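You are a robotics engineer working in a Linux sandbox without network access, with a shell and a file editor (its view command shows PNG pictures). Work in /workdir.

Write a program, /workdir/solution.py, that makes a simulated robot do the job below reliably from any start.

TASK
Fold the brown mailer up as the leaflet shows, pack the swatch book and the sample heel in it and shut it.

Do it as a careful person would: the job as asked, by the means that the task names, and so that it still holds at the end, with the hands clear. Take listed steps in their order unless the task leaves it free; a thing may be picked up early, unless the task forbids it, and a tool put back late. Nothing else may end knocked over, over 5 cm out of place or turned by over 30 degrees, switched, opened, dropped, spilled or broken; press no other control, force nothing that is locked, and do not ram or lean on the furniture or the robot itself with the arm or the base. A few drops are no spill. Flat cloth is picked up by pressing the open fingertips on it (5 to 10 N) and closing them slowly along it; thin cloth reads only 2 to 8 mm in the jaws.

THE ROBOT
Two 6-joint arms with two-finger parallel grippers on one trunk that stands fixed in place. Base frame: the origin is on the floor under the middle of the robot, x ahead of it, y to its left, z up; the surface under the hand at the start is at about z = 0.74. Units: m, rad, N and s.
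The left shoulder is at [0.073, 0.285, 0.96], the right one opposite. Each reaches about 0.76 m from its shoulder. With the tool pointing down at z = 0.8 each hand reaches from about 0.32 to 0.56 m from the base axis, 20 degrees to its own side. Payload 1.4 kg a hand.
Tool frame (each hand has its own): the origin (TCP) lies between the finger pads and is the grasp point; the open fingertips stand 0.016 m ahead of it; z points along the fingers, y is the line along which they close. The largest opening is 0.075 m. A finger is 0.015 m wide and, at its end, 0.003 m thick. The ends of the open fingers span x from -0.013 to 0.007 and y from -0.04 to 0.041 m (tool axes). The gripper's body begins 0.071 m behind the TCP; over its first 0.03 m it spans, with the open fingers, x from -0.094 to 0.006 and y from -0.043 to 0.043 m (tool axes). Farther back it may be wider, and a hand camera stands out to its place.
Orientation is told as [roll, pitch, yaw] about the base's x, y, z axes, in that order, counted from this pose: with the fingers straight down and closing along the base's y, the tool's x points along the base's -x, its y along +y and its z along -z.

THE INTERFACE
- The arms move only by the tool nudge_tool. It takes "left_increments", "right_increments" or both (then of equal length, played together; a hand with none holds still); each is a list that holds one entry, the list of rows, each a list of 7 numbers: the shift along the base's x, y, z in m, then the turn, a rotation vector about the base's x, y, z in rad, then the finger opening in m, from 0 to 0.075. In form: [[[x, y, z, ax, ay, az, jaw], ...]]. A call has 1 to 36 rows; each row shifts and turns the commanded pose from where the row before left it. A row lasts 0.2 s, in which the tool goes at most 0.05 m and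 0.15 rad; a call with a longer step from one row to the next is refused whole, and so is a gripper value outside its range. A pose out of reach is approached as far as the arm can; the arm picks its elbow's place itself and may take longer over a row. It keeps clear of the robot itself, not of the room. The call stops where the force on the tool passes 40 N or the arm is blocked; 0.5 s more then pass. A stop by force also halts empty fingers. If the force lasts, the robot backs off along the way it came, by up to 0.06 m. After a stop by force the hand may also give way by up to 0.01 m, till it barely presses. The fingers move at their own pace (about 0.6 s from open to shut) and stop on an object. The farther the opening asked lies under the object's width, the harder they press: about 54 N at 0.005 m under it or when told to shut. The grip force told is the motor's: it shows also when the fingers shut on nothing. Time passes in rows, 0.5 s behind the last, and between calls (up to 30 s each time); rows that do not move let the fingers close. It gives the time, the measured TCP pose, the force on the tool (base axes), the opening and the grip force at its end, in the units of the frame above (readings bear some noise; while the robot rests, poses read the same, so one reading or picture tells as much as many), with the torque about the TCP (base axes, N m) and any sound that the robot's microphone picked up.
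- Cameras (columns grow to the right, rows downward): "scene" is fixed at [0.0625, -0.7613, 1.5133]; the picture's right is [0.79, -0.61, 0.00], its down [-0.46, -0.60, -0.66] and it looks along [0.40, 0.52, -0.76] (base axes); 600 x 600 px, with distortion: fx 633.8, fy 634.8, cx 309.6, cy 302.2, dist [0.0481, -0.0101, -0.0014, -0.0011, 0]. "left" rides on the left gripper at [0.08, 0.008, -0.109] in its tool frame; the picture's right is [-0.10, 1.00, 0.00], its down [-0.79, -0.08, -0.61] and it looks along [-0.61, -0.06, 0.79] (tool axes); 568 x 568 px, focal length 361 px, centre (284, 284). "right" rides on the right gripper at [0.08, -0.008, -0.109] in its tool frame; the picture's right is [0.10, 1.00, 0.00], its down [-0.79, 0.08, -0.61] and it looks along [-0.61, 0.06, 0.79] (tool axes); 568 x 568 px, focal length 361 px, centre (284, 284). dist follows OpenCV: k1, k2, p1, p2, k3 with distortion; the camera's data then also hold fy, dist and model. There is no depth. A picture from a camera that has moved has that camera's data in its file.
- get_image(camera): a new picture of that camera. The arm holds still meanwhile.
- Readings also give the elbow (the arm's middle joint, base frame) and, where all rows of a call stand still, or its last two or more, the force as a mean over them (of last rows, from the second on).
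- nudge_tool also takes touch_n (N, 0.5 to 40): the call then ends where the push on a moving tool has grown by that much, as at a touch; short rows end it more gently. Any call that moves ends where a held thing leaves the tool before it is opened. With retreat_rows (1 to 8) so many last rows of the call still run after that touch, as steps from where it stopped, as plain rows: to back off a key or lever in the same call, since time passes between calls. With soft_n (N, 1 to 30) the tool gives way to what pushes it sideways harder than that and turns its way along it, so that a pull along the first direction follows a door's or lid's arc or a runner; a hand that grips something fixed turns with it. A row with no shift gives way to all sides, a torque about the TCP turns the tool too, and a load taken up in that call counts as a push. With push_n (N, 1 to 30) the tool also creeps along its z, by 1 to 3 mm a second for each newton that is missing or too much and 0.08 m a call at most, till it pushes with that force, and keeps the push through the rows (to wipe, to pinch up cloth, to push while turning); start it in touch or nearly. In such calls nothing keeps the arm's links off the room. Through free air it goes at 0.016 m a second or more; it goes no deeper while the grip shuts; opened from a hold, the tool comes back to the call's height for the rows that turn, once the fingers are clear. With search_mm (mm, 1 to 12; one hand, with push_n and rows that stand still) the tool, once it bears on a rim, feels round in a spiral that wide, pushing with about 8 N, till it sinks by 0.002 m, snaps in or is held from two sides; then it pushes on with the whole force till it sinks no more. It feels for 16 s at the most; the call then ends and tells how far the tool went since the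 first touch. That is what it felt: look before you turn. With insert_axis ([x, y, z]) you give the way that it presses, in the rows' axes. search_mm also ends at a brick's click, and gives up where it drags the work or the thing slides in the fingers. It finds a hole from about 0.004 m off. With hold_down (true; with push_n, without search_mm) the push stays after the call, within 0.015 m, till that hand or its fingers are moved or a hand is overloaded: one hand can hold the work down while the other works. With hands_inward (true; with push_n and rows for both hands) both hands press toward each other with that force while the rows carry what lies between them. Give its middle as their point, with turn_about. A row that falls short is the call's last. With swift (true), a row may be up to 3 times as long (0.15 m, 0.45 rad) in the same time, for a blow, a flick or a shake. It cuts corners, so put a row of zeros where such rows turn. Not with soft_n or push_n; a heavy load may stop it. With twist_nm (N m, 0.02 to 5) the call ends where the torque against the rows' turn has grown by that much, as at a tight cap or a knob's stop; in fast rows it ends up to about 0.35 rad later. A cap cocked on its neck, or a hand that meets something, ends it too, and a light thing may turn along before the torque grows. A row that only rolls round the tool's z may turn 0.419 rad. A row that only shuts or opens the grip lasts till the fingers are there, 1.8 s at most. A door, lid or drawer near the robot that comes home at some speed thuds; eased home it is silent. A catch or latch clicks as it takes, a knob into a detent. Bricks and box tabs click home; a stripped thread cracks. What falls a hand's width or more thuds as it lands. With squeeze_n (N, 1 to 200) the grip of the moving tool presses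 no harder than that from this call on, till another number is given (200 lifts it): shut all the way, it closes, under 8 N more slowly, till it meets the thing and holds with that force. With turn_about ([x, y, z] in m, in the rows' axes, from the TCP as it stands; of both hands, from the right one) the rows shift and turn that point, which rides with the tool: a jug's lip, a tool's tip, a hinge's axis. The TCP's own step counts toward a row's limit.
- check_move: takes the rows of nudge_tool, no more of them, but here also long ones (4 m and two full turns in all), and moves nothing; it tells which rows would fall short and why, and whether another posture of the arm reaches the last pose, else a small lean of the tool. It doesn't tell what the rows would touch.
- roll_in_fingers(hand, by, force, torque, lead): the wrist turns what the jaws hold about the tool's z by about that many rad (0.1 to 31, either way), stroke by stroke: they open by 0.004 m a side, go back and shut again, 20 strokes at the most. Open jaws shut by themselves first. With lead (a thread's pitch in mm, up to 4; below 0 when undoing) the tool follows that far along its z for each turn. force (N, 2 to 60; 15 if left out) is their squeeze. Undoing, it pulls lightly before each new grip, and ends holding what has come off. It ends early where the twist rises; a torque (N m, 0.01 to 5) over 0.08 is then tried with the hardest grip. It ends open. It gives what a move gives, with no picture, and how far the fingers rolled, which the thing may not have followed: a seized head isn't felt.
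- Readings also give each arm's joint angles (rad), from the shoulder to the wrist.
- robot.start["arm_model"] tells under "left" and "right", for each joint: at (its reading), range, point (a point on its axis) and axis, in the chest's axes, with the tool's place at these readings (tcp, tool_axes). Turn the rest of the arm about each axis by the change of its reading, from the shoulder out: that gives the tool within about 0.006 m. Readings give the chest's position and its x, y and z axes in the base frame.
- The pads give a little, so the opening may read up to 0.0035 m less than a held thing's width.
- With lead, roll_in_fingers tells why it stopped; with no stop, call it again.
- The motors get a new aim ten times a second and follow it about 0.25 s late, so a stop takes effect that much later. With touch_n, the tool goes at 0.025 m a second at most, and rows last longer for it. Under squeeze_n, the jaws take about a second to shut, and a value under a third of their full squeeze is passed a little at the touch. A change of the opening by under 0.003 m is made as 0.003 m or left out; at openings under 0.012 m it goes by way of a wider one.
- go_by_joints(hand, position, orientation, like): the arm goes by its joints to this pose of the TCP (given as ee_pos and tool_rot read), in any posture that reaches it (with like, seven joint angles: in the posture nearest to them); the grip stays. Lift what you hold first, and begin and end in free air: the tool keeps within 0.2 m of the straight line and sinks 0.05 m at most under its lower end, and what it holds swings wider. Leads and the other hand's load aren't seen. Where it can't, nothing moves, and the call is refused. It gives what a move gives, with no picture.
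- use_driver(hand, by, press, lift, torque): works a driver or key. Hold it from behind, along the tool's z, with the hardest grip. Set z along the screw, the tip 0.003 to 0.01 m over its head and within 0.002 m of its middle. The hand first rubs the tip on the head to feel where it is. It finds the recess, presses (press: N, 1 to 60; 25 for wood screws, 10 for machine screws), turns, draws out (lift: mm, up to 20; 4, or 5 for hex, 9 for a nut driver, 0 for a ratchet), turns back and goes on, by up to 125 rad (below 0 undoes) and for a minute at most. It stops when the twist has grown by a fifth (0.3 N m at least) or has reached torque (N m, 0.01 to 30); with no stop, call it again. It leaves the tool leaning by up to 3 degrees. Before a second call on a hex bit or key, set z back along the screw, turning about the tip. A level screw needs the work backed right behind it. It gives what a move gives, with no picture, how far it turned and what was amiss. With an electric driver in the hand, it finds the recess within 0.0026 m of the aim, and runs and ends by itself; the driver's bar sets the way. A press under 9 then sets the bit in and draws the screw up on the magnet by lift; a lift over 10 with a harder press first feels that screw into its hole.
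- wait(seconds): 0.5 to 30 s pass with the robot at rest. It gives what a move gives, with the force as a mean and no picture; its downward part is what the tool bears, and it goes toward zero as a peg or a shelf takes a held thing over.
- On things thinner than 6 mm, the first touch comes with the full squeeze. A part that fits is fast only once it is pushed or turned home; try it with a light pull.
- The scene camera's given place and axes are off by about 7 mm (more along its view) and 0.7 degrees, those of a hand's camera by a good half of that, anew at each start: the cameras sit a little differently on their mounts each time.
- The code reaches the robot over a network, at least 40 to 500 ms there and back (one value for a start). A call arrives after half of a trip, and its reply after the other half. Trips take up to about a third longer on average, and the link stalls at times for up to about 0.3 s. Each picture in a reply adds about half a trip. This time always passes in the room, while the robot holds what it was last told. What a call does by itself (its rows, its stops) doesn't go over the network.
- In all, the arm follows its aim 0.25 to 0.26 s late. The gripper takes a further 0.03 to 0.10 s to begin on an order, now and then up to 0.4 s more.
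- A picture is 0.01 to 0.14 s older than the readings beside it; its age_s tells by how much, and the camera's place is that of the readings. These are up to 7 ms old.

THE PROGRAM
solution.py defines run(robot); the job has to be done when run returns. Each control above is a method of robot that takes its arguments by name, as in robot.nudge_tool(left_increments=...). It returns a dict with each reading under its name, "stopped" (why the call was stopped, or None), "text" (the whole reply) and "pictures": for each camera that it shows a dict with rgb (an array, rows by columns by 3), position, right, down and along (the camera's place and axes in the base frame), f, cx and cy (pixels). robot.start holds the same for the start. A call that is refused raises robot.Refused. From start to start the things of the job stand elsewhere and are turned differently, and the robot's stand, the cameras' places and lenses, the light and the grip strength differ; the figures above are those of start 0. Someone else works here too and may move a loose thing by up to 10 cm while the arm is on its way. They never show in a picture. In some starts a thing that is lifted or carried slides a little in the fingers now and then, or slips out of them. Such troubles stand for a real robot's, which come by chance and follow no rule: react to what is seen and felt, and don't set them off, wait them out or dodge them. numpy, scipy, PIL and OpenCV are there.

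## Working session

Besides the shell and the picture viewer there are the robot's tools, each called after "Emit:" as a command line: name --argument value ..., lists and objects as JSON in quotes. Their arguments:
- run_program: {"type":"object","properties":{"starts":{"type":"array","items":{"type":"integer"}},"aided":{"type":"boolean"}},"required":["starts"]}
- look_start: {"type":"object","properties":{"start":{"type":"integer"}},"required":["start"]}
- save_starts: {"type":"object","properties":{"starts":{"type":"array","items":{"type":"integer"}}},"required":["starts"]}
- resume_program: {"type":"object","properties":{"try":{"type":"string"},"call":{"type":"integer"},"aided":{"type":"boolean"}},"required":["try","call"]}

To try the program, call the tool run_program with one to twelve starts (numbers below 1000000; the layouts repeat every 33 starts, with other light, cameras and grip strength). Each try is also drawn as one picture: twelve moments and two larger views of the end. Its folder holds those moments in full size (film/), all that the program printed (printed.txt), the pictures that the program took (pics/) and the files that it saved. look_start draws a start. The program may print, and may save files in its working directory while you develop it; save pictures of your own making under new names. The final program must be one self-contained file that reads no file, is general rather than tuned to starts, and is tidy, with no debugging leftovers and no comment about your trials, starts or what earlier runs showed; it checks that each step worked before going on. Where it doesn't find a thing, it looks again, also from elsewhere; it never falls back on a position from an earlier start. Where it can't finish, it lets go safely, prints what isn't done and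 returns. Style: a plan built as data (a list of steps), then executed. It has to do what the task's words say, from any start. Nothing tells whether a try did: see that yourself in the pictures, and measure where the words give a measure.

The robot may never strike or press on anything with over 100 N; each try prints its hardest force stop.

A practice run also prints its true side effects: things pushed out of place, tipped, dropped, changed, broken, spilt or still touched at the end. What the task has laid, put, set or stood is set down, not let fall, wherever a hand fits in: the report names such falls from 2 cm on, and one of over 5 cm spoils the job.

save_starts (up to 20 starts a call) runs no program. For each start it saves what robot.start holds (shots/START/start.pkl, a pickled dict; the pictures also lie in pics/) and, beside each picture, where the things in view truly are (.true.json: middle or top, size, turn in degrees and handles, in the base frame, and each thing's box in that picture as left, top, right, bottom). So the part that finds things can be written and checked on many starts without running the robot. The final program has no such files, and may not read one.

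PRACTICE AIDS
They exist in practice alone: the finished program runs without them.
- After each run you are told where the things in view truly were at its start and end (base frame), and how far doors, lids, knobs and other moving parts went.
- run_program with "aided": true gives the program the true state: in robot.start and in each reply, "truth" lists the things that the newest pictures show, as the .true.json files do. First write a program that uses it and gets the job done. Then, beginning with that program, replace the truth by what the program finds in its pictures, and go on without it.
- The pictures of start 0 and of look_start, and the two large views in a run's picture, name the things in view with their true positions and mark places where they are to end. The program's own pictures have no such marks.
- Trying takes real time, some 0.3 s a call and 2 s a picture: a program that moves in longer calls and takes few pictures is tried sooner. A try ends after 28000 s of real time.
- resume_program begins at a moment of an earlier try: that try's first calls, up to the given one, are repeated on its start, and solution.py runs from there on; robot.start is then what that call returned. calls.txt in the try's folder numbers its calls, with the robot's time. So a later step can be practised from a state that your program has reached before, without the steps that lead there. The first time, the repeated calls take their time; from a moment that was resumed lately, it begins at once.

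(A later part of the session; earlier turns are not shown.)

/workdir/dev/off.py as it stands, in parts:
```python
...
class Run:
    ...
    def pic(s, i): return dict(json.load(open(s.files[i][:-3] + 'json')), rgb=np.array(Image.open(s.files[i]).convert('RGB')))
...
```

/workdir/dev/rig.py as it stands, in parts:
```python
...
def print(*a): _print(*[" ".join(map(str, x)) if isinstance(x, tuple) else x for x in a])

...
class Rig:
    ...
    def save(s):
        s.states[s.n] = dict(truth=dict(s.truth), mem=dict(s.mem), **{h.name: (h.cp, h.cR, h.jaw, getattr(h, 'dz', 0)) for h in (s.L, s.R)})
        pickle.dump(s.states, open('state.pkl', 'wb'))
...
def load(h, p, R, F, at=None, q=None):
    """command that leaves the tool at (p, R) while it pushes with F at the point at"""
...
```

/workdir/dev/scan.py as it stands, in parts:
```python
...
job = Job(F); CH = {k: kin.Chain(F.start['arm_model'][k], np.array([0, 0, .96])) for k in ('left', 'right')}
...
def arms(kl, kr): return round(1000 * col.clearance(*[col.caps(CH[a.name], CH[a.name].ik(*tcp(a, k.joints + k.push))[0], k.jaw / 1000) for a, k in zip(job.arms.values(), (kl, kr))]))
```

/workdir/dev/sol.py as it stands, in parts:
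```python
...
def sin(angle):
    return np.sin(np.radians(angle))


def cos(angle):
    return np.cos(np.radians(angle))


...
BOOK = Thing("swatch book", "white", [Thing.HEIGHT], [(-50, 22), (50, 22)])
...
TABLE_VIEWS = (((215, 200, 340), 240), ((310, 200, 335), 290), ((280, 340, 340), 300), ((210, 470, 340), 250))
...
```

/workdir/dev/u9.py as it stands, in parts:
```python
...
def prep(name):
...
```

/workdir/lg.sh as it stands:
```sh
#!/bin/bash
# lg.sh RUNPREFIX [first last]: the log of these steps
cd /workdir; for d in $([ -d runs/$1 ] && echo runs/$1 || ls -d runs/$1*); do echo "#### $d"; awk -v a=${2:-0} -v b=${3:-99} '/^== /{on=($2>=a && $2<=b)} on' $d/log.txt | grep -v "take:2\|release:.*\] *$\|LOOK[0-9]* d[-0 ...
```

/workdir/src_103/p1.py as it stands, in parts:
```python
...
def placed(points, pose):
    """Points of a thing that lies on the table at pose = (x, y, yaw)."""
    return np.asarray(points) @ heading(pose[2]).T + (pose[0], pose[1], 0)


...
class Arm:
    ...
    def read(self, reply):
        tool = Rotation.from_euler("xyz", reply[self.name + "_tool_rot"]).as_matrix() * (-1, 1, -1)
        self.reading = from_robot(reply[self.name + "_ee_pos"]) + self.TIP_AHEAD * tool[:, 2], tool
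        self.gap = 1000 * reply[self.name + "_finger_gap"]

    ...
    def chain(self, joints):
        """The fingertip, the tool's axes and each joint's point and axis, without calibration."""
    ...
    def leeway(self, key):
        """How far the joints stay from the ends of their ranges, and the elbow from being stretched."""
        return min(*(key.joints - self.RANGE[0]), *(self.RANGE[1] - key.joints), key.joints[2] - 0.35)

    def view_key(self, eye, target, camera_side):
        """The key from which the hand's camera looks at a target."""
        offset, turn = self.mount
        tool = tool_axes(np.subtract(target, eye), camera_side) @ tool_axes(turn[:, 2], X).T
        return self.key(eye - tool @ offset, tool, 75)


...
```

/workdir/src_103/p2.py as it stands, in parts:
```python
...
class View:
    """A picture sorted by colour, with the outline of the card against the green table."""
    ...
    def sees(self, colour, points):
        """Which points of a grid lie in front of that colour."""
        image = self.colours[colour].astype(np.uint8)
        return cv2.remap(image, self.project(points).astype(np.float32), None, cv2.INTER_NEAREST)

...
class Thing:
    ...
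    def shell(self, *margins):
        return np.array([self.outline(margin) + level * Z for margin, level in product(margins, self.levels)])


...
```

```bash
cd /workdir; cat src/p1.py src/p4.py
```

```text
"""Folds the brown mailer, packs the swatch book and the sample heel in it and shuts it.

Lengths are in mm and forces in N. Places are in the robot's base frame, but with z = 0 on the
table top. Joint angles are in rad, all other angles in degrees. The plan is at the end.
"""
import re
from collections import Counter, namedtuple
from contextlib import suppress
from copy import copy
from itertools import product

import cv2
import numpy as np
from scipy.optimize import least_squares
from scipy.spatial import cKDTree
from scipy.spatial.transform import Rotation

# ------------------------------------------------------------------------------------ geometry

X, Y, Z = np.eye(3)
ZERO = np.zeros(3)
TABLE_HEIGHT = 740.0


def sin(angle):
    return np.sin(np.radians(angle))


def cos(angle):
    return np.cos(np.radians(angle))


def wrapped(angle, period=360):
    return (angle + period / 2) % period - period / 2


def unit(vector):
    return np.asarray(vector, float) / np.linalg.norm(vector)


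def rotation(vector):
    return cv2.Rodrigues(np.array(vector, float))[0]


def rotation_vector(matrix):
    return Rotation.from_matrix(matrix).as_rotvec()


def heading(yaw):
    return rotation(np.radians(yaw) * Z)


def from_robot(position):
    return 1000 * np.asarray(position, float) - TABLE_HEIGHT * Z


def tool_axes(pointing, camera_side):
    z = unit(pointing)
    y = unit(np.cross(z, camera_side))
    return np.column_stack([np.cross(y, z), y, z])


def placed(points, pose):
    """Points of a thing that lies on the table at pose = (x, y, yaw)."""
    return np.asarray(points) @ heading(pose[2]).T + (pose[0], pose[1], 0)


def grid(*values):
    return np.stack(np.meshgrid(*values, indexing="ij"), -1).astype(float)


def blend(value, table):
    """Interpolates the rows of a table by its first column."""
    first, *others = np.transpose(table)
    return [np.interp(value, first, column) for column in others]


# ---------------------------------------------------------------------------------------- arms

class Trouble(Exception):
    """A step can't go on as planned."""


# A posture, the extra joint travel that makes the soft arm push there, and the finger opening.
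Key = namedtuple("Key", "joints push jaw")


class Arm:
    """One arm: its kinematics, its calibration, its last reading and its last command."""

    AXES = (Z, Y, Y, Y, X, Z)
    LINKS = ((20, 0, 0), (0, 0, 264), (-60, 0, 245), (0, 0, 74), (0, 0, 0), (44, 0, 182.3))
    RANGE = np.array([(-2.5, -1.53, 0.04, -1.53, -1.53, -2.05), (2.5, 2.05, 3.05, 1.53, 1.53, 2.05)])
    STIFFNESS = 1000 * np.array([80, 75, 80, 11, 11, 10])
    TIP_AHEAD = 16.0

    def __init__(self, name, start):
        self.name = name
        self.side = 1 if name == "left" else -1
        self.base = from_robot((0.06, 0.3 * self.side, 0.96))
        self.set_errors(np.zeros(15))
        self.read(start)
        self.aim = Key(None, 0, min(self.gap, 75.0))
        self.slacken()
        self.watching = False
        eye, axes = camera_pose(start["pictures"][name])
        tip, tool = self.reading
        self.mount = tool.T @ (eye - tip), tool.T @ axes

    def set_errors(self, errors):
        self.joint_error, self.base_error, self.mount_shift, self.mount_turn = np.split(errors, (6, 9, 12))

    def read(self, reply):
        tool = Rotation.from_euler("xyz", reply[self.name + "_tool_rot"]).as_matrix() * (-1, 1, -1)
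        self.reading = from_robot(reply[self.name + "_ee_pos"]) + self.TIP_AHEAD * tool[:, 2], tool
        self.gap = 1000 * reply[self.name + "_finger_gap"]

    def slacken(self):
        """Takes the place where the arm is as its command."""
        self.command, self.aim = self.reading, Key(self.inverse(*self.reading), 0, self.aim.jaw)

    def aim_at(self, key):
        """Takes a key as the command; gives the TCP's shift, its turn and the jaw's way."""
        (old_tip, old_tool), old_jaw = self.command, self.aim.jaw
        self.command = tip, tool = self.chain(np.clip(key.joints + key.push, *self.RANGE))[:2]
        self.aim, self.watching = key._replace(jaw=np.clip(key.jaw, 0, 75)), False
        shift = tip - old_tip - self.TIP_AHEAD * (tool - old_tool)[:, 2]
        return shift, rotation_vector(tool @ old_tool.T), (old_jaw, self.aim.jaw)

    def chain(self, joints):
        """The fingertip, the tool's axes and each joint's point and axis, without calibration."""
        point, tool, hinges = self.base, np.eye(3), []
        for axis, link, angle in zip(self.AXES, self.LINKS, joints):
            hinges.append((point, tool @ axis))
            tool = tool @ rotation(angle * axis)
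            point = point + tool @ link
        return point, tool, hinges

    def inverse(self, tip, tool):
        wrist = tip - tool @ self.LINKS[5] - self.base
        swing = np.arctan2(wrist[1], wrist[0])
        pitch, lean, roll = Rotation.from_matrix(rotation(-swing * Z) @ tool).as_euler("YXZ")
        pitch %= 2 * np.pi
        out = np.hypot(*wrist[:2]) - self.LINKS[0][0] - self.LINKS[3][2] * np.sin(pitch)
        up = wrist[2] - self.LINKS[3][2] * np.cos(pitch)
        upper, fore = np.linalg.norm(self.LINKS[1:3], axis=1)
        bend = np.arccos(np.clip((out**2 + up**2 - upper**2 - fore**2) / (2 * upper * fore), -1, 0.995))
        shoulder = np.arctan2(out, up) - np.arctan2(fore * np.sin(bend), upper + fore * np.cos(bend))
        elbow = bend - np.arctan2(self.LINKS[2][0], self.LINKS[2][2])
        return np.array([swing, shoulder, elbow, pitch - shoulder - elbow, lean, roll])

    def true_pose(self, reading):
        tip, tool, _ = self.chain(self.inverse(*reading) + self.joint_error)
        return tip + self.base_error, tool

    def true_camera(self, eye, axes):
        offset, turn = self.mount
        tool = axes @ turn.T
        tip, tool = self.true_pose((eye - tool @ offset, tool))
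        return tip + tool @ (offset + self.mount_shift), tool @ rotation(self.mount_turn) @ turn

    def key(self, tip, tool, jaw=0.0, loads=()):
        """The key that truly puts the fingertip there while it exerts the (point, force) loads."""
        joints = self.inverse(tip - self.base_error, tool)
        torques = [sum(np.cross(at - self.base_error - point, force) @ axis for at, force in loads)
                   for point, axis in self.chain(joints)[2]]
        return Key(joints - self.joint_error, np.array(torques) / self.STIFFNESS, jaw)

    def backed(self, key, distance):
        """The unloaded key so far behind another, along the fingers."""
        tip, tool, _ = self.chain(key.joints)
        return Key(self.inverse(tip - distance * tool[:, 2], tool), 0, key.jaw)

    def astray(self):
        """How far the fingertip is from its key, or from where the key's push would take it on."""
        way = np.linspace(self.chain(self.aim.joints)[0], self.command[0], 10)
        return np.linalg.norm(way - self.reading[0], axis=1).min()

    def leeway(self, key):
        """How far the joints stay from the ends of their ranges, and the elbow from being stretched."""
        return min(*(key.joints - self.RANGE[0]), *(self.RANGE[1] - key.joints), key.joints[2] - 0.35)

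    def view_key(self, eye, target, camera_side):
        """The key from which the hand's camera looks at a target."""
        offset, turn = self.mount
        tool = tool_axes(np.subtract(target, eye), camera_side) @ tool_axes(turn[:, 2], X).T
        return self.key(eye - tool @ offset, tool, 75)


class Body:
    """Moves the two arms through lists of keys."""

    def __init__(self, robot):
        self.robot = robot
        self.arms = {name: Arm(name, robot.start) for name in ("left", "right")}
        self.heard = ""

    def listen(self, reply):
        for arm in self.arms.values():
            arm.read(reply)
        self.heard += str(reply.get("heard") or "")

    def wait(self, seconds):
        self.listen(self.robot.wait(seconds=seconds))

    def move(self, paths, step=12, hold=1, **options):
        """Goes in straight lines, by at most step mm a row, then stands still for hold rows.

        The robot stops, and both arms go slack, when card slides from between two fingers or
        jolts a hand that only holds. The move is then taken up again where it was.
        """
        holding = {arm: [arm.aim] for arm in self.arms.values() if np.any(arm.aim.push) and arm not in paths}
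        harmless = ["left the tool"] + [f"({arm.name} hand): the force" for arm in holding]
        for count in range(6):
            rows, stages = self.rows(paths, step, hold)
            stop, row = self.send(rows, options)
            if not stop:
                if max(arm.astray() for arm in paths) < 32:
                    return
                raise Trouble("something holds a hand back")
            for arm in self.arms.values() if "now the measured" in stop else paths:
                arm.slacken()
            if not any(words in stop for words in harmless):
                break
            if count > 1 and stages[row] == stages[-1] and not holding:
                return
            paths = {arm: keys[stages[row]:] or keys[-1:] for arm, keys in {**holding, **paths}.items()}
        raise Trouble(stop)

    @staticmethod
    def rows(paths, step, hold):
        """The rows for each arm, and the index of the key that each row leads to."""
        rows, stages = {arm: [] for arm in paths}, []
        for stage in range(max(map(len, paths.values()))):
            legs = [arm.aim_at(keys[min(stage, len(keys) - 1)]) for arm, keys in paths.items()]
            count = 1 + int(max(max(np.linalg.norm(shift) / step, np.linalg.norm(turn) / 0.14)
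                                for shift, turn, _ in legs))
            stages += [stage] * count
            for arm, (shift, turn, jaws) in zip(paths, legs):
                rows[arm] += [np.r_[shift / count / 1000, turn / count, jaw / 1000].tolist()
                              for jaw in np.linspace(*jaws, count + 1)[1:]]
        for arm in paths:
            rows[arm] += [[0.0] * 6 + rows[arm][-1][6:]] * hold
        return rows, stages + stages[-1:] * hold

    def allows(self, arm, key):
        """Whether an arm would get to a key while it keeps clear of the robot."""
        shift, turn, _ = copy(arm).aim_at(key)
        row = np.r_[shift / 1000, turn, key.jaw / 1000].tolist()
        return arm.leeway(key) > 0.1 and "every row" in self.robot.check_move(**{arm.name + "_increments": [[row]]})["text"]

    def send(self, rows, options):
        """Gives why the robot stopped short, if it did, and in which row."""
        for first in range(0, max(map(len, rows.values())), 36):
            increments = {arm.name + "_increments": [rows[arm][first:first + 36]] for arm in rows}
            try:
                reply = self.robot.nudge_tool(**increments, **options)
            except self.robot.Refused as refusal:
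                return str(refusal), first
            self.listen(reply)
            if reply["stopped"]:
                row = re.search(r"row (\d+)", reply["stopped"])
                return reply["stopped"], first + int(row[1]) - 1 if row else first
            if "short by" in reply["text"]:
                return "the arm can't get there", first
        return None, None

    def swing(self, paths, hold=0):
        """Goes through free air, turning the joints evenly from key to key."""
        fine = {}
        for arm, keys in paths.items():
            joints, jaw, fine[arm] = arm.inverse(*arm.command), arm.aim.jaw, []
            for key in keys:
                count = 1 + int(np.abs(key.joints - joints).max() / 0.12)
                fine[arm] += [Key(joints + (key.joints - joints) * part, 0, jaw + (key.jaw - jaw) * part)
                              for part in np.linspace(0, 1, count + 1)[1:]]
                joints, jaw = key.joints, key.jaw
        self.move(fine, step=45, hold=hold)


# --------------------------------------------------------------------------------------- hands

def attitude(slope, yaw=0, roll=0, tipped=0):
    """The way the fingers point and the side their camera is on, in a Hand's axes.

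    The fingers point inward, down by slope and toward the lid by yaw. The camera is on the
    robot's side, or rolled underneath from there. All that is then tipped toward the robot.
    """
    pointing = np.array([sin(yaw) * cos(slope), -cos(yaw) * cos(slope), -sin(slope)])
    level = np.array([-cos(yaw), -sin(yaw), 0])
    camera_side = level * cos(roll) + np.cross(pointing, level) * sin(roll)
    return np.array([pointing, camera_side]) @ rotation(np.radians(tipped) * Y)


def on_panel(panel, spot, **angles):
    """Where a spot of the flat blank is at these angles, and the way its panel folds there."""
    turn, shift = panel_frames(ZERO, angles)[panel]
    return turn @ spot + shift, turn[:, 2]


class Hand:
    """An arm at work on a thing, in that thing's axes u, w and z.

    w runs toward the arm's own side, so the mailer's near panels are always the left_ ones.
    """

    def __init__(self, body, arm, pose):
        self.body, self.arm, self.pose = body, arm, np.array(pose, float)
        self.origin, self.axes = placed(ZERO, pose), heading(pose[2]) * (1, arm.side, 1)

    def place(self, point):
        return self.origin + self.axes @ point

    def key(self, tip, directions, force=ZERO, jaw=0, loads=None):
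        loads = [(self.place(at), self.axes @ push) for at, push in loads or [(tip, force)]]
        return self.arm.key(self.place(tip), tool_axes(*directions @ self.axes.T), jaw, loads)

    def push(self, contact, directions, force=0):
        tip, way = contact
        return self.key(tip, directions, force * way)

    def span(self, loads, pointing, camera_side):
        """The key with one fingertip at each of two (point, force) loads."""
        (first, _), (second, _) = loads
        side = np.cross(second - first, pointing)
        directions = np.array([pointing, side * np.sign(side @ camera_side)])
        return self.key((first + second) / 2, directions, jaw=np.linalg.norm(second - first), loads=loads)

    def tip(self):
        return (self.arm.true_pose(self.arm.reading)[0] - self.origin) @ self.axes

    def move(self, *keys, **options):
        self.body.move({self.arm: keys}, **options)

    def follow(self, *keys):
        """Stops at each key, and makes up for how far the soft arm lags there by up to 5 N more push."""
        limit, lag = 5000 * np.array([0.45, 0.45, 0.35, 0.25, 0.2, 0.06]) / Arm.STIFFNESS, 0
        for key in keys:
            self.move(key._replace(push=key.push + lag))
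            lag = np.clip(lag + 0.8 * (key.joints - self.arm.inverse(*self.arm.reading)), -limit, limit)

    def swing(self, *keys):
        self.body.swing({self.arm: keys})

    def enter(self, key, distance=70):
        self.swing(self.arm.backed(key, distance))

    def leave(self, *keys, distance=70):
        self.move(*keys, self.arm.backed(keys[-1], distance), step=20, hold=0)


def watch(job, *names):
    """Takes hands up and aside, to where their cameras see the mailer."""
    hands = [job.hand(name, ZERO) for name in names if not job.arms[name].watching]
    if hands:
        job.body.swing({hand.arm: [hand.key((390, 230, 235), attitude(80, 0, 90))] for hand in hands}, hold=1)
    for hand in hands:
        hand.arm.watching = True
        if np.linalg.norm(hand.arm.command[0] - hand.arm.reading[0]) > 8:
            hand.arm.slacken()


def approach(job, name, key_for, distance):
    """Brings a hand to short of a key on the mailer, and follows if the mailer is moved meanwhile."""
    for _ in range(4):
        hand = job.hand(name)
        hand.enter(key_for(hand), distance)
        if not any(arm.watching for arm in job.arms.values()) or job.look() < 10:
            return job.hand(name)
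        watch(job, name)
    raise Trouble("the mailer doesn't stay where it is")


class Press(namedtuple("Press", "arm spot attitude force")):
    """Shut fingers that hold the card down on the table."""

    def key(self, hand, share=1.0, brace=0, height=0):
        return hand.key((*self.spot, CARD + height), attitude(*self.attitude), (0, -brace, -share * self.force))

    def take(self, job):
        hand = approach(job, self.arm, lambda hand: self.key(hand, 0), 100)
        hand.move(self.key(hand, 0, height=25), step=30, hold=0)
        hand.move(*[self.key(hand, share) for share in (0, 0.5, 1)])
        return hand

    def release(self, hand):
        hand.leave(self.key(hand, 0.5), self.key(hand, 0), self.key(hand, 0, height=20), distance=80)


def check_pinched(hand, panel):
    if not 0.8 < hand.arm.gap < 6:
        raise Trouble(f"the {panel} isn't between the fingers")


class Grip(namedtuple("Grip", "arm x angle height slope")):
    """Fingers that take the front wall, slide the mailer to x and hold it down there."""

    def key(self, hand, share=1.0, brace=0, angle=None, jaw=0):
        angle = angle or self.angle
        tip, _ = on_panel("front", (-64 - self.height, 54, CARD / 2), front=angle)
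        return hand.key(tip, attitude(self.slope, 0, 90, 90 - angle), (0, -brace, -share * 20), jaw)

    def take(self, job):
        angle = self.angle if job.home else np.clip(job.angles["front"], 65, 80)
        hand = approach(job, self.arm, lambda hand: self.key(hand, 0, angle=angle, jaw=55), 110)
        hand.move(self.key(hand, 0, angle=angle, jaw=55), step=15, hold=0)
        hand.move(self.key(hand, 0, angle=angle, jaw=20), self.key(hand, 0, angle=angle), hold=3, squeeze_n=200)
        check_pinched(hand, "front wall")
        hand = job.hand(self.arm, (self.x, roomy_pose(job, (400, 0, 0))[1], 0))
        hand.move(self.key(hand, 0.05))
        hand.move(self.key(hand))
        return hand

    def release(self, hand):
        hand.move(self.key(hand, 0))
        hand.move(self.key(hand, 0, jaw=55), hold=2)
        hand.leave(self.key(hand, 0, angle=82, jaw=55), distance=110)


def change_hold(job, hold):
    if job.hold not in (None, hold):
        job.hold.release(job.holder)
        if not hold or hold.arm != job.hold.arm:
            watch(job, job.hold.arm)
        job.hold = None
    if job.hold != hold:
        job.holder, job.hold = hold.take(job), hold


def let_go(job):
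    """Eases both hands off whatever they touch, from wherever they are, and takes them away."""
    for arm in sorted(job.arms.values(), key=lambda arm: job.hold is not None and arm.name == job.hold.arm):
        if not arm.watching:
            here = Key(arm.inverse(*arm.reading), 0, arm.aim.jaw)
            opened = here._replace(jaw=arm.gap + 20 * (arm.gap > 1))
            for key in (here, opened, arm.backed(opened, 70), arm.backed(opened, 140)):
                with suppress(Trouble):
                    job.body.move({arm: [key]}, step=15, hold=2, squeeze_n=200)
            with suppress(Trouble):
                watch(job, arm.name)
    job.hold = None
```

```bash
cd /workdir/dev; cat scan.py; cat > v2.py <<'E'
import json,glob,numpy as np
for s in range(33):
    T={}
    for f in glob.glob(f'/workdir/shots/{s}/pics/*.true.json'):
        d=json.load(open(f))
        d=d if isinstance(d,list) else d.get('things',d)
        for t in (d if isinstance(d,list) else d.values()):
            T[t['name']]=t
    if s==0: print(list(T), T[list(T)[0]])
    def g(n):
        for k in T:
            if n in k:
                t=T[k]; c=t.get('centre') or t.get('middle') or t.get('top'); return '%4d %4d %4d'%(c[0]*1000,c[1]*1000,t.get('yaw',t.get('turn',0)))
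    print(s,g('book'),'|',g('heel'),'|',g('mailer'))
E
python3 v2.py
```

```text
"""helpers for attitude scans: margin(hand,key), gaps(hand,key,angles)"""
import pickle, numpy as np, sol, blank, kin, col
from sol import *
np.set_printoptions(precision=2, suppress=True, linewidth=180)
class F: start = pickle.load(open('/workdir/shots/4/start.pkl', 'rb'))
job = Job(F); CH = {k: kin.Chain(F.start['arm_model'][k], np.array([0, 0, .96])) for k in ('left', 'right')}
SHORT = {v.replace(' wall', '').replace('lid wing', 'wing').replace('tuck ', '').replace(' ', '_'): k for k, v in blank.NAMES.items()}
def tcp(arm, q): tip, tool, _ = arm.chain(q); return (tip - 16 * tool[:, 2]) / 1000 + (0, 0, .74), tool
def margin(k):
    q = k.joints + k.push; m = np.minimum(q - Arm.RANGE[0], Arm.RANGE[1] - q); m[4] -= .1; m[2] = min(m[2], k.joints[2] - .4); return 'J%d %.2f' % (m.argmin() + 1, m.min())
def gaps(h, k, angles, limit=10, fingers=False):
    a, P = h.arm, h.pose
    class S: O = np.array([*P[:2] / 1000, .74]); M = heading(P[2]) * (1, a.side, 1); h = type('H', (), dict(side=a.side, chain=CH[a.name]))
    return ' '.join(f'{n}={d}' for n, d in blank.gaps(S, (*tcp(a, k.joints), k.jaw / 1000), {SHORT[n]: v for n, v in angles.items() if n in SHORT}, limit, fingers=fingers).items())
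def arms(kl, kr): return round(1000 * col.clearance(*[col.caps(CH[a.name], CH[a.name].ik(*tcp(a, k.joints + k.push))[0], k.jaw / 1000) for a, k in zip(job.arms.values(), (kl, kr))]))
['brown mailer', 'swatch book', 'brown mailer inside', 'sample heel', 'brown mailer left outer wall', 'brown mailer left wall top', 'brown mailer left front ear', 'brown mailer left inner wall', 'brown mailer left back ear', 'brown mailer front wall', 'brown mailer right wall top', 'brown mailer right inner wall', 'brown mailer back wall', 'brown mailer right outer wall', 'brown mailer right front ear', 'brown mailer right back ear'] {'name': 'brown mailer', 'centre': [0.33, -0.109, 0.741], 'size': [0.206, 0.128, 0.003], 'yaw': -84.0, 'tilt': 0, 'foot_top_z': [0.74, 0.743], 'box': [0, 108, 262, 276]}
0  415  182  -70 |  379 -516   25 |  330 -109  -84
1  370  207  177 |  433 -519  -16 |  374 -162  -80
2  409  190  -15 |  323 -499   23 |  347  -77  -68
3  393  251   42 |  450 -433  -14 |  474  -89 -140
4  528  163  100 |  469 -510  -14 |  454 -177  -54
5  324  266  124 |  369 -461   30 |  395  -87  -88
6  365  239  158 |  418 -460   -4 |  482  -99 -117
7  385  150    1 |  412 -530  -20 |  437 -184  -98
8  394  267  -61 |  375 -467  -10 |  318 -123  -89
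9  386  213 -176 |  424 -457   -2 |  409 -107 -122
10  407  247  -86 |  388 -466  -10 |  451 -124  -53
11  464  266 -115 |  395 -447   -8 |  355  -85  -84
12  452  189  -80 |  429 -513    5 |  440 -153 -116
13  388  209  -84 |  416 -458   -6 |  369 -129  -94
14  244  287  -24 |  654 -276   49 |  399    0  -50
15  451  187  122 |  441 -491   27 |  361 -134  -91
16  476  216  109 |  379 -487   -2 |  443 -180  -91
17  428  222  -55 |  391 -459  -23 |  339  -62  -79
18  328  269 -176 |  285 -443   -5 |  321  -91  -74
19  409  170  119 |  443 -542   12 |  401 -176  -75
20  465  207    3 |  422 -449  -11 |  456  -14 -166
21  416  236   35 |  412 -467  -31 |  474 -170   -1
22  416  223  -33 |  395 -458  -21 |  313  -87  -93
23  347  318  147 |  297 -390   -9 |  294  -25  -78
24  421  248  -48 |  419 -439   22 |  406  -52  -75
25  361  195  -44 |  364 -488   17 |  437 -134  -46
26  377  263 -160 |  409 -469   -8 |  405 -121 -103
27  364  273 -179 |  444 -441   -8 |  452 -101 -118
28  400  186  125 |  348 -503  -12 |  335 -163  -65
29  375  181   44 |  379 -516   -6 |  445 -153  -99
30  412  152  141 |  351 -558   10 |  359 -229 -122
31  454  182  172 |  445 -501  -12 |  447 -149 -121
32  433  157 -175 |  411 -491   -3 |  375 -167  -73
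```

```bash
cd /workdir/dev; cat > v3.py <<'E'
from u9 import *
R=prep('103_start47')
ims=[cv2.resize(R.pic(i)['rgb'],(380,380)) for i in list(range(4,12))+[28]]
Image.fromarray(np.vstack([np.hstack(ims[k:k+3]) for k in (0,3,6)])).save('/workdir/dev/v1.png')
E
python3 v3.py
cat > s33.py <<'E'
from scan import *
from off import Run
R = Run('102_start26'); pic = R.pic(12); dark = cv2.blur(pic['rgb'].max(2), (9, 9)) < 85; dark[:230] = 0; dark[470:] = 1
dark[:15] = 1; dark[:, :15] = 1; dark[:, -15:] = 1
arm = job.arms['left']; v = View(pic); v.colours['open'] = ~dark
P = [(x, y, a) for x in range(630, 149, -30) for y in range(560, 39, -20) for a in (0, 90)]
A, B = [np.array([placed(BOOK.shell(m)[0], p) for p in P]) for m in (5, 30)]
def cov(spin, eye, target):
    key = arm.view_key(np.array(eye, float), target, (-cos(spin), sin(spin), 0)); tip, tool, _ = arm.chain(key.joints)
    v.eye, v.axes = tip + tool @ arm.mount[0], tool @ arm.mount[1]
    return key, tip, v.sees('open', A).all(1) & (v.sees('open', B).mean(1) > .75)
show = lambda m: print('\n'.join('%3d ' % x + ''.join(map(str, r)) for x, r in zip(range(630, 149, -30), m.reshape(17, -1, 2).sum(2))))
base = np.any([cov(0, e, (e[0] + a, e[1], 0))[2] for e, a in TABLE_VIEWS], 0); show(base)
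for spins in ((0,), (30, 60, 90, 120)):
    C = []
    for spin, x, y, z, ahead, side in product(spins, range(150, 360, 30), range(140, 480, 30), (310, 340, 370, 400), range(-50, 251, 50), (0, -100, -200) if spins[0] else (0,)):
        key, tip, c = cov(spin, (x, y, z), (x + ahead, y + side, 0))
        if arm.leeway(key) < .2 or tip[0] < 200 or tip[0] > 430 or tip[2] < 175: continue
        C.append(((c | base).mean(), spin, x, y, z, ahead, side, tip, key.joints, c))
    C.sort(key=lambda c: -c[0])
    for c in C[:8]: print(c[:-1])
    show(C[0][-1] | base)
E
python3 s33.py
```

```text
630 011112222222221222222210000
600 122222222222220222222200000
570 022222222222211222222100000
540 012222222222211222222100000
510 222222222222211222222220001
480 222222212222222222222211122
450 122222222222222222222222222
420 022222222222222222222222221
390 012222222222222222222222100
360 122222222221222222221000012
330 222222222222222222222222222
300 222222222222222222222222221
270 111122222221111112222222200
240 000000000000000000000000000
210 000000000000000000000000000
180 000000000000000000000000000
150 000000000000000000000000000
(np.float64(0.7461873638344226), 0, 150, 380, 340, 200, 0, array([214.2, 380.5, 206.3]), array([ 0.3, -0.1,  2. ,  1.3, -0.1,  0.3]))
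(np.float64(0.7374727668845316), 0, 150, 410, 340, 200, 0, array([214.2, 410.5, 206.3]), array([ 0.4, -0.1,  2. ,  1.3, -0.1,  0.4]))
(np.float64(0.7363834422657952), 0, 150, 170, 340, 250, 0, array([227.5, 170.5, 213.6]), array([-0.6, -0. ,  1.9,  1.3, -0.1, -0.6]))
(np.float64(0.7309368191721133), 0, 150, 440, 340, 200, 0, array([214.2, 440.5, 206.3]), array([ 0.5, -0. ,  2. ,  1.3, -0.1,  0.5]))
(np.float64(0.7276688453159041), 0, 150, 470, 340, 200, 0, array([214.2, 470.5, 206.3]), array([ 0.6,  0. ,  1.9,  1.3, -0.1,  0.6]))
(np.float64(0.7254901960784313), 0, 150, 140, 310, 250, 0, array([233. , 140.5, 187.2]), array([-0.7,  0. ,  1.9,  1.2, -0.1, -0.7]))
(np.float64(0.7233115468409586), 0, 150, 200, 340, 250, 0, array([227.5, 200.5, 213.6]), array([-0.5, -0.1,  2. ,  1.3, -0.1, -0.5]))
(np.float64(0.7222222222222222), 0, 150, 350, 340, 250, 0, array([227.5, 350.5, 213.6]), array([ 0.2, -0.2,  2.1,  1.3, -0.1,  0.2]))
630 011112222222221222222210000
600 122222222222220222222200000
570 022222222222211222222100000
540 012222222222211222222100000
510 222222222222211222222220001
480 222222222222222222222211122
450 122222222222222222222222222
420 022222222222222222222222221
390 012222222222222222222222100
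360 122222222222222222221000012
330 222222222222222222222222222
300 222222222222222222222222221
270 221122222222111112222222200
240 222121222222111222100000000
210 222222222222222221000000000
180 001111122222222200000000000
150 000000000000000000000000000
(np.float64(0.8050108932461874), 120, 210, 380, 400, 50, -200, array([233.9, 323.6, 265. ]), array([-0.4, -0.9,  2.3,  1.3, -0.3,  1.7]))
(np.float64(0.7995642701525054), 120, 210, 350, 400, 50, -200, array([233.9, 293.6, 265. ]), array([-0.7, -0.8,  2.3,  1.3, -0.4,  1.4]))
(np.float64(0.7930283224400871), 120, 210, 320, 400, 50, -200, array([233.9, 263.6, 265. ]), array([-0.9, -0.7,  2.3,  1.3, -0.5,  1.2]))
(np.float64(0.7919389978213508), 30, 150, 470, 310, 200, -200, array([211.5, 403.1, 192.9]), array([ 0.5, -0.1,  2.1,  1.3,  0.1,  1. ]))
(np.float64(0.789760348583878), 120, 240, 380, 400, 0, -200, array([247.2, 323. , 263.3]), array([-0.3, -0.8,  2.3,  1.3, -0.2,  1.8]))
(np.float64(0.7864923747276689), 30, 150, 320, 340, 250, -200, array([220.8, 260.7, 224. ]), array([-0.2, -0.3,  2.1,  1.3,  0.1,  0.3]))
(np.float64(0.7854030501089324), 120, 180, 290, 370, 50, -200, array([205.1, 229.3, 237.1]), array([-1.3, -0.6,  2.4,  1.3, -0.5,  0.8]))
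(np.float64(0.7854030501089324), 120, 240, 350, 400, 0, -200, array([247.2, 293. , 263.3]), array([-0.5, -0.7,  2.2,  1.3, -0.3,  1.6]))
630 011112222222221222222222222
600 122222222222220222222222222
570 022222222222211222222222222
540 012222222222211222222222222
510 222222222222212222222222222
480 222222212222222222222222122
450 122222222222222222222222222
420 022222222222222222222222221
390 012222222222222222222222100
360 122222222222222222221000012
330 222222222222222222222222222
300 222222222222222222222222221
270 111122222222222222222222222
240 000000022222211112222222222
210 000000022221100000022222210
180 000000002221100000001222210
150 000000000021000000000022210
```

View /workdir/dev/v1.png

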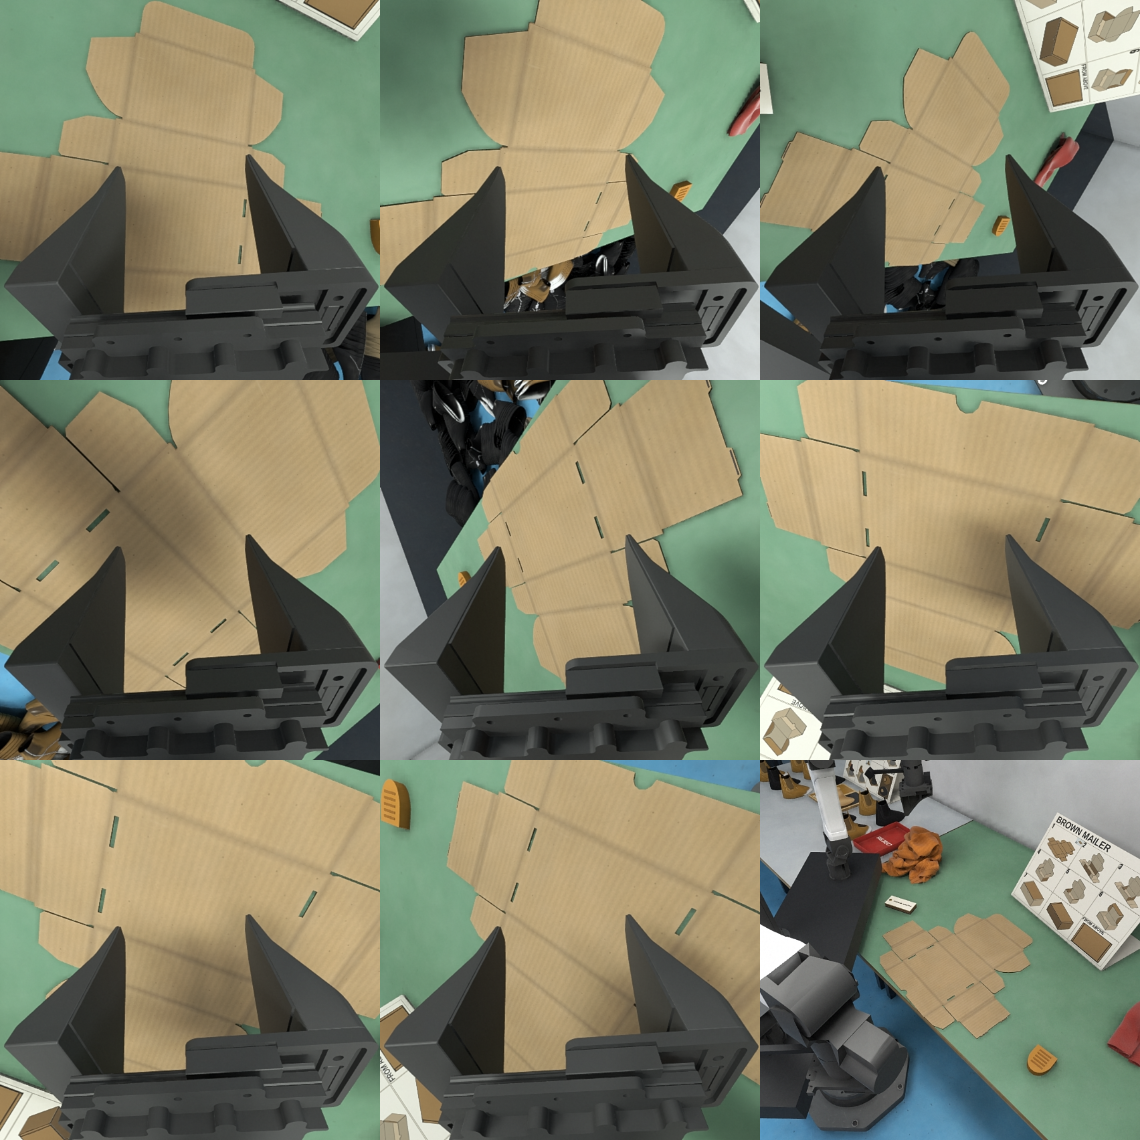

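```bash
cd /workdir/dev; python3 - <<'E'
s=open('s33.py').read()
s=s[:s.index('for spins')].replace('149','189').replace('reshape(17','reshape(15').replace('; show(base)','')
s+='''
C = []
for spin, x, y, z, ahead, side in product((30, 45, 60, 75, 90), range(180, 360, 30), range(320, 520, 30), (310, 340, 370), range(0, 251, 50), (-50, -100, -150, -200, -250, -300)):
    key, tip, c = cov(spin, (x, y, z), (x + ahead, y + side, 0))
    if arm.leeway(key) < .2 or tip[0] < 220 or tip[0] > 430 or tip[2] < 175 or np.hypot(x - 60, y - 300) < 190: continue
    C.append((round((c | base).mean(),3), spin, x, y, z, ahead, side, tip, key.joints, c))
C.sort(key=lambda c: -c[0])
for c in C[:8]: print(c[:-1])
for c in C[:3]: show(c[-1] | base); print()
'''
open('s34.py','w').write(s)
E
python3 s34.py
```

```text
(np.float64(0.877), 45, 180, 500, 310, 250, -300, array([248.1, 416.2, 208.4]), array([ 0.6, -0.2,  2. ,  1.3,  0.2,  1.3]))
(np.float64(0.875), 45, 210, 470, 340, 250, -300, array([275.2, 389.9, 233.6]), array([ 0.4, -0.1,  1.9,  1.3,  0.2,  1.1]))
(np.float64(0.874), 45, 210, 500, 310, 250, -300, array([278.1, 416.2, 208.4]), array([ 0.5, -0.1,  1.9,  1.2,  0.2,  1.3]))
(np.float64(0.872), 45, 180, 470, 310, 250, -300, array([248.1, 386.2, 208.4]), array([ 0.4, -0.2,  2.1,  1.3,  0.2,  1.2]))
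(np.float64(0.868), 45, 180, 500, 340, 250, -250, array([249.6, 431.2, 228.6]), array([ 0.5, -0.2,  2. ,  1.3,  0.1,  1.3]))
(np.float64(0.868), 45, 240, 470, 310, 200, -300, array([295.1, 381.6, 204.5]), array([0.3, 0. , 1.8, 1.3, 0.2, 1.1]))
(np.float64(0.867), 45, 180, 470, 340, 250, -250, array([249.6, 401.2, 228.6]), array([ 0.4, -0.3,  2. ,  1.3,  0.1,  1.2]))
(np.float64(0.867), 45, 210, 470, 310, 250, -300, array([278.1, 386.2, 208.4]), array([ 0.4, -0.1,  2. ,  1.2,  0.2,  1.1]))
630 011112222222221222222222222
600 122222222222220222222222222
570 022222222222211222222222222
540 012222222222211222222222222
510 222222222222211222222222222
480 222222222222222222222222222
450 122222222222222222222222222
420 022222222222222222222222221
390 012222222222222222222222100
360 122222222222222222221000012
330 222222222222222222222222222
300 222222222222222222222222221
270 111122222222222222222222200
240 000000000022222221111212222
210 000000000002222222222222222

630 011112222222221222222222222
600 122222222222220222222222222
570 022222222222211222222222222
540 012222222222211222222222222
510 222222222222211222222222222
480 222222222222222222222222222
450 122222222222222222222222222
420 022222222222222222222222221
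390 012222222222222222222222100
360 122222222222222222221000012
330 222222222222222222222222222
300 222222222222222222222222221
270 111122222222222222222222211
240 000000000000222222222222222
210 000000000000022222222222222

630 011112222222221222222222222
600 122222222222220222222222222
570 022222222222211222222222222
540 012222222222211222222222222
510 222222222222211222222222222
480 222222222222222222222222222
450 122222222222222222222222222
420 022222222222222222222222221
390 012222222222222222222222100
360 122222222222222222221000012
330 222222222222222222222222222
300 222222222222222222222222221
270 111122222222222222222222222
240 000000000002222222222222222
210 000000000000222222222211100
```

```bash
cd /workdir; for d in runs/10[123]_*; do echo "$(basename $d) 9: $(awk '/^== 9 /,/^== 10 /' $d/log.txt | grep -v LOOK | grep -o ' back=[0-9]*' | tr -d '\n' | sed 's/back=//g') | 10-13:$(awk '/^== 10 /,/^== 1[45] /' $d/log.txt | grep -v LOOK | grep -o ' back=[0-9]*' | tr -d '\n'| sed 's/back=//g') | 14:$(awk '/^== 14 /,/^== 15 /' $d/log.txt | grep -o ' back=[0-9()]*' | head -8| tr -d '\n'| sed 's/back=//g') | lbe $(awk '/^== 13 /,/^== 1[45] /' $d/log.txt | grep -v LOOK | grep -o ' lbe=[0-9]*' | tr -d '\n'| sed 's/lbe=//g')"; done
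```

```text
101_start0 9:  144 149 153 157 95 | 10-13: 89 80 86 77 | 14: 92 88 88(88) | lbe  8 147 86
101_start1 9:  144 150 157 159 98 | 10-13: 95 90 82 87 78 | 14: 92 88 88(88) | lbe  6 150 88
101_start13 9:  144 150 155 158 97 | 10-13: 94 86 81 87 78 | 14: 76 92 88 88(88) | lbe  7 153 90
101_start15 9:  144 149 153 156 94 | 10-13: 93 88 80 85 75 | 14: 92 87 88(88) | lbe  8 151 89
101_start16 9:  144 149 152 155 93 | 10-13: 91 88 79 85 75 | 14: 92 88 88(88) | lbe  9 152 89
101_start17 9:  144 150 155 159 97 | 10-13: 94 92 81 86 77 | 14: 76 92 87 88(87) | lbe  7 147 86
101_start3 9:  145 149 152 156 94 | 10-13: 92 82 84 80 85 79 | 14: 92 89 89(89) | lbe  9 146 86
101_start5 9:  145 149 153 156 95 | 10-13: 93 88 80 85 78 | 14: 92 88 88(88) | lbe  9 142 83
101_start6 9:  144 150 154 158 96 | 10-13: 94 88 81 86 76 | 14: 92 88 88(88) | lbe  8 143 84
102_start18 9:  | 10-13: | 14: | lbe 
102_start19 9:  144 149 152 156 94 | 10-13: 92 86 80 83 75 | 14: 92 87 88(87) | lbe  7 142 84
102_start24 9:  144 150 154 157 96 | 10-13: 93 90 81 86 76 | 14: 92 87 88(88) | lbe  10 146 86
102_start25 9:  145 151 158 98 | 10-13: 95 93 82 87 79 | 14: 92 88 88(88) | lbe  6 144 85
102_start26 9:  | 10-13: | 14: | lbe 
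102_start27 9:  144 150 155 159 97 | 10-13: 94 88 81 86 78 | 14: 92 88 89(88) | lbe  8 146 86
102_start28 9:  144 150 156 159 97 | 10-13: 94 91 81 87 75 | 14: 74 92 88 88(88) | lbe  6 144 84
102_start29 9:  144 150 154 158 95 | 10-13: 93 88 81 86 75 | 14: 92 88 88(88) | lbe  8 146 86
102_start31 9:  145 151 158 159 98 | 10-13: 96 89 82 87 81 | 14: 92 88 89(89) | lbe  12 144 85
102_start32 9:  | 10-13: | 14: | lbe 
103_start18 9:  144 149 152 155 94 | 10-13: 92 89 80 84 78 | 14: 92 88 88(88) | lbe  10 144 85
103_start26 9:  144 149 153 157 95 | 10-13: 94 89 81 85 80 | 14: 92 88 89(89) | lbe  12 142 83
103_start32 9:  141 83 | 10-13: 80 70 82 70 | 14: 92 86 84 85(84) 92 86 84 84(84) | lbe  11 136 80
103_start39 9:  144 150 154 159 96 | 10-13: 94 89 81 86 76 | 14: 74 92 88 88(88) | lbe  6 150 88
103_start41 9:  144 149 152 157 95 | 10-13: 92 82 85 80 86 75 | 14: 92 89 89(89) | lbe  9 139 82
103_start45 9:  145 149 152 157 95 | 10-13: 93 85 81 85 76 | 14: 92 88 88(88) | lbe  6 145 85
103_start47 9:  | 10-13: | 14: | lbe 
103_start60 9:  144 148 152 91 | 10-13: 89 83 76 82 70 | 14: 67 92 86 86(86) | lbe  4 149 88
```

```bash
cd /workdir; ./lg.sh 103_start32 4 9 | cut -c1-200 | grep -v "pry_up\|take" | tail -42; ./lg.sh 103_start60 8 9 | cut -c1-200;  ./lg.sh 103_start45 8 9 | cut -c1-200; ls runs/103_start32/film
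```

```text
#### runs/103_start32
== 4 pry the right lid wing up (#90, 177 s)
 #105 wait 1.5 
 #109 LOOK5 d0,3,1 rw=23(23) 
== 5 break the front wall's crease (#109, 220 s)
 #119 break_crease:11 r[200,122,27 e2,1,1 g44.9] 
 #120 break_crease:12 r[200,121,25 e2,1,1 g2.1] rw=38
 #121 break_crease:14 r[45,123,241 e8,0,-1 g2.1] lo=5 front=56 back=10 ro=2 rw=30 @361,-6,-26 TILT56
 #122 break_crease:15 r[184,124,88 e2,3,-6 g2.1] lo=3 front=11 back=4 lid=6 rw=36 @385,-18,-26 TILT11
 #123 break_crease:16 r[184,122,88 e2,1,-5 g30.2] front=14 back=-0 lid=1 rw=26 TILT14
 #124 break_crease:17 r[203,174,132 e3,0,-5 g30.1]  TILT13
 #125 release:1 l[-88,71,85 e-1,-2,-6] lo=0 front=21
 #126 watch:4 ro=0
 #130 LOOK8 d-1,5,1 front=22(21) 
== 6 break the back wall's crease (#130, 272 s)
 #139 break_crease:11 r[199,120,26 e1,0,0 g45.0] 
 #140 break_crease:12 r[199,120,23 e1,-1,0 g2.1] rw=38
 #141 break_crease:14 r[77,120,144 e7,-5,8 g2.1] back=71 lid=11 rw=27 TILT2
 #142 break_crease:15 r[160,124,100 e2,1,1 g2.1] back=35 lid=6 rw=31
 #143 break_crease:16 r[160,123,101 e2,0,2 g30.2] lid=1 rw=27
 #144 break_crease:17 r[164,175,138 e-1,0,-7 g30.1] back=31
 #150 LOOK11 d-2,4,1 back=30(31) 
== 7 turn the mailer square to the robot (#150, 317 s)
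 #152 slide:11 l[-51,132,3 e-7,4,0] r[16,134,4 e1,-1,1] 
 #153 slide:12 l[-105,114,2 e-14,-1,-1] r[80,94,4 e-3,3,1] back=28 @396,-5,-7
 #154 slide:13 l[-96,118,95 e-5,3,2] r[83,91,88 e-1,0,-5] 
== 8 fold the front wall up (#158, 335 s)
 #167 fold_front:5 r[-143,49,8 e0,1,0] 
 #168 fold_front:6 r[-34,47,36 e1,-1,4] lfe=-4 front=137 rfe=-4
 #169 fold_front:8 r[-103,99,97 e2,-1,-3] lfe=-1 front=75 rfe=-1
 #172 LOOK15 d0,3,1 front=75(75) 
== 9 fold the back wall up (#172, 365 s)
 #183 fold_back:7 r[28,50,29 e-1,-2,-2] lt=2 lbe=-10 back=141 rbe=-10
 #184 fold_back:9 r[27,50,29 e-1,-2,-2] lbe=-12 rbe=-12
 #185 fold_back:9 r[27,50,29 e-2,-2,-3] 
 #186 fold_back:9 r[27,50,29 e-2,-2,-3] 
 #187 fold_back:10 r[99,198,135 e0,-2,-2] lbe=-1 rbe=-1
 #188 watch:4 back=83
 #190 LOOK18 d-1,4,1 back=83(83) lbe=-33(-1) rbe=-1(-1) 
#### runs/103_start60
== 8 fold the front wall up (#169, 310 s)
 #174 take:3 l[15,22,-1 e0,7,-4] 
 #178 fold_front:5 r[-141,48,11 e2,0,3] 
 #179 fold_front:6 r[-34,48,36 e1,0,4] Fl0,1,26=25 rfe=-3 lfe=-3 front=136
 #180 fold_front:8 r[-99,98,101 e6,-2,1] rfe=-1 lfe=-1 front=74
 #183 LOOK17 d0,-7,0 front=74(74) 
== 9 fold the back wall up (#183, 335 s)
 #189 take:3 l[-13,163,0 e2,7,-3] 
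 #194 fold_back:7 r[8,55,40 e-20,3,9 r0,6,1] rbe=-14 back=144 lbe=-14
 #195 fold_back:9 r[6,55,36 e-23,3,5 r0,7,0] rbe=-28 front=72 back=148 rw=30 lbe=-28
 #196 fold_back:9 r[5,55,35 e-24,3,4 r0,7,0] rbe=-34 rw=28 lbe=-34
 #197 fold_back:9 r[4,55,34 e-25,3,2 r1,7,0] Fl0,0,23=22 rbe=-43 front=69 back=152 rw=24 lbe=-43
 #198 fold_back:10 r[104,198,139 e5,-2,2] rbe=-22 back=91 lbe=-22
 #201 LOOK20 d1,-7,-1 back=91(91) lbe=-19(-22) rbe=-21(-22) rw=33(26) 
#### runs/103_start45
== 8 fold the front wall up (#171, 346 s)
 #176 take:3 l[12,21,-3 e-3,6,-6] 
 #180 fold_front:5 r[-143,46,6 e0,-2,-2] 
 #181 fold_front:6 r[-36,44,34 e-1,-4,2] rfe=-4 front=137 lfe=-4
 #182 fold_front:8 r[-105,96,98 e0,-4,-2] rfe=-1 front=75 lfe=-1
 #185 LOOK17 d-2,-1,-1 front=75(75) 
== 9 fold the back wall up (#185, 374 s)
 #191 take:3 l[-16,163,-1 e-1,7,-4] Fl0,2,24=24 
 #194 fold_back:6 Fl1,-2,23=22 
 #196 fold_back:7 r[8,49,40 e-21,-3,8 r-1,6,1] Fl0,1,23=23 rbe=-17 front=71 back=145 lbe=-17
 #197 fold_back:9 r[6,49,36 e-23,-3,5 r0,6,0] rbe=-31 front=65 back=149 rw=39 lbe=-31
 #198 fold_back:9 r[4,49,33 e-25,-3,2 r0,6,0] rfe=-3 rbe=-45 front=62 back=152 rw=32 lid=-2 lbe=-45
 #199 fold_back:9 r[2,49,29 e-27,-3,-3 r0,7,0] rbe=-62 front=61 back=157 rw=22 lbe=-62
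 #200 fold_back:10 r[99,196,135 e0,-4,-2] rbe=-32 back=95 rw=39 lbe=-32
 #201 watch:4 lid=0
 #203 LOOK20 d-1,0,0 back=95(95) lbe=-32(-32) rbe=-31(-32) 
00_0s.png
01_63s.png
02_117s.png
03_221s.png
04_336s.png
05_402s.png
06_472s.png
07_516s.png
08_603s.png
09_665s.png
10_685s.png
11_718s.png
```

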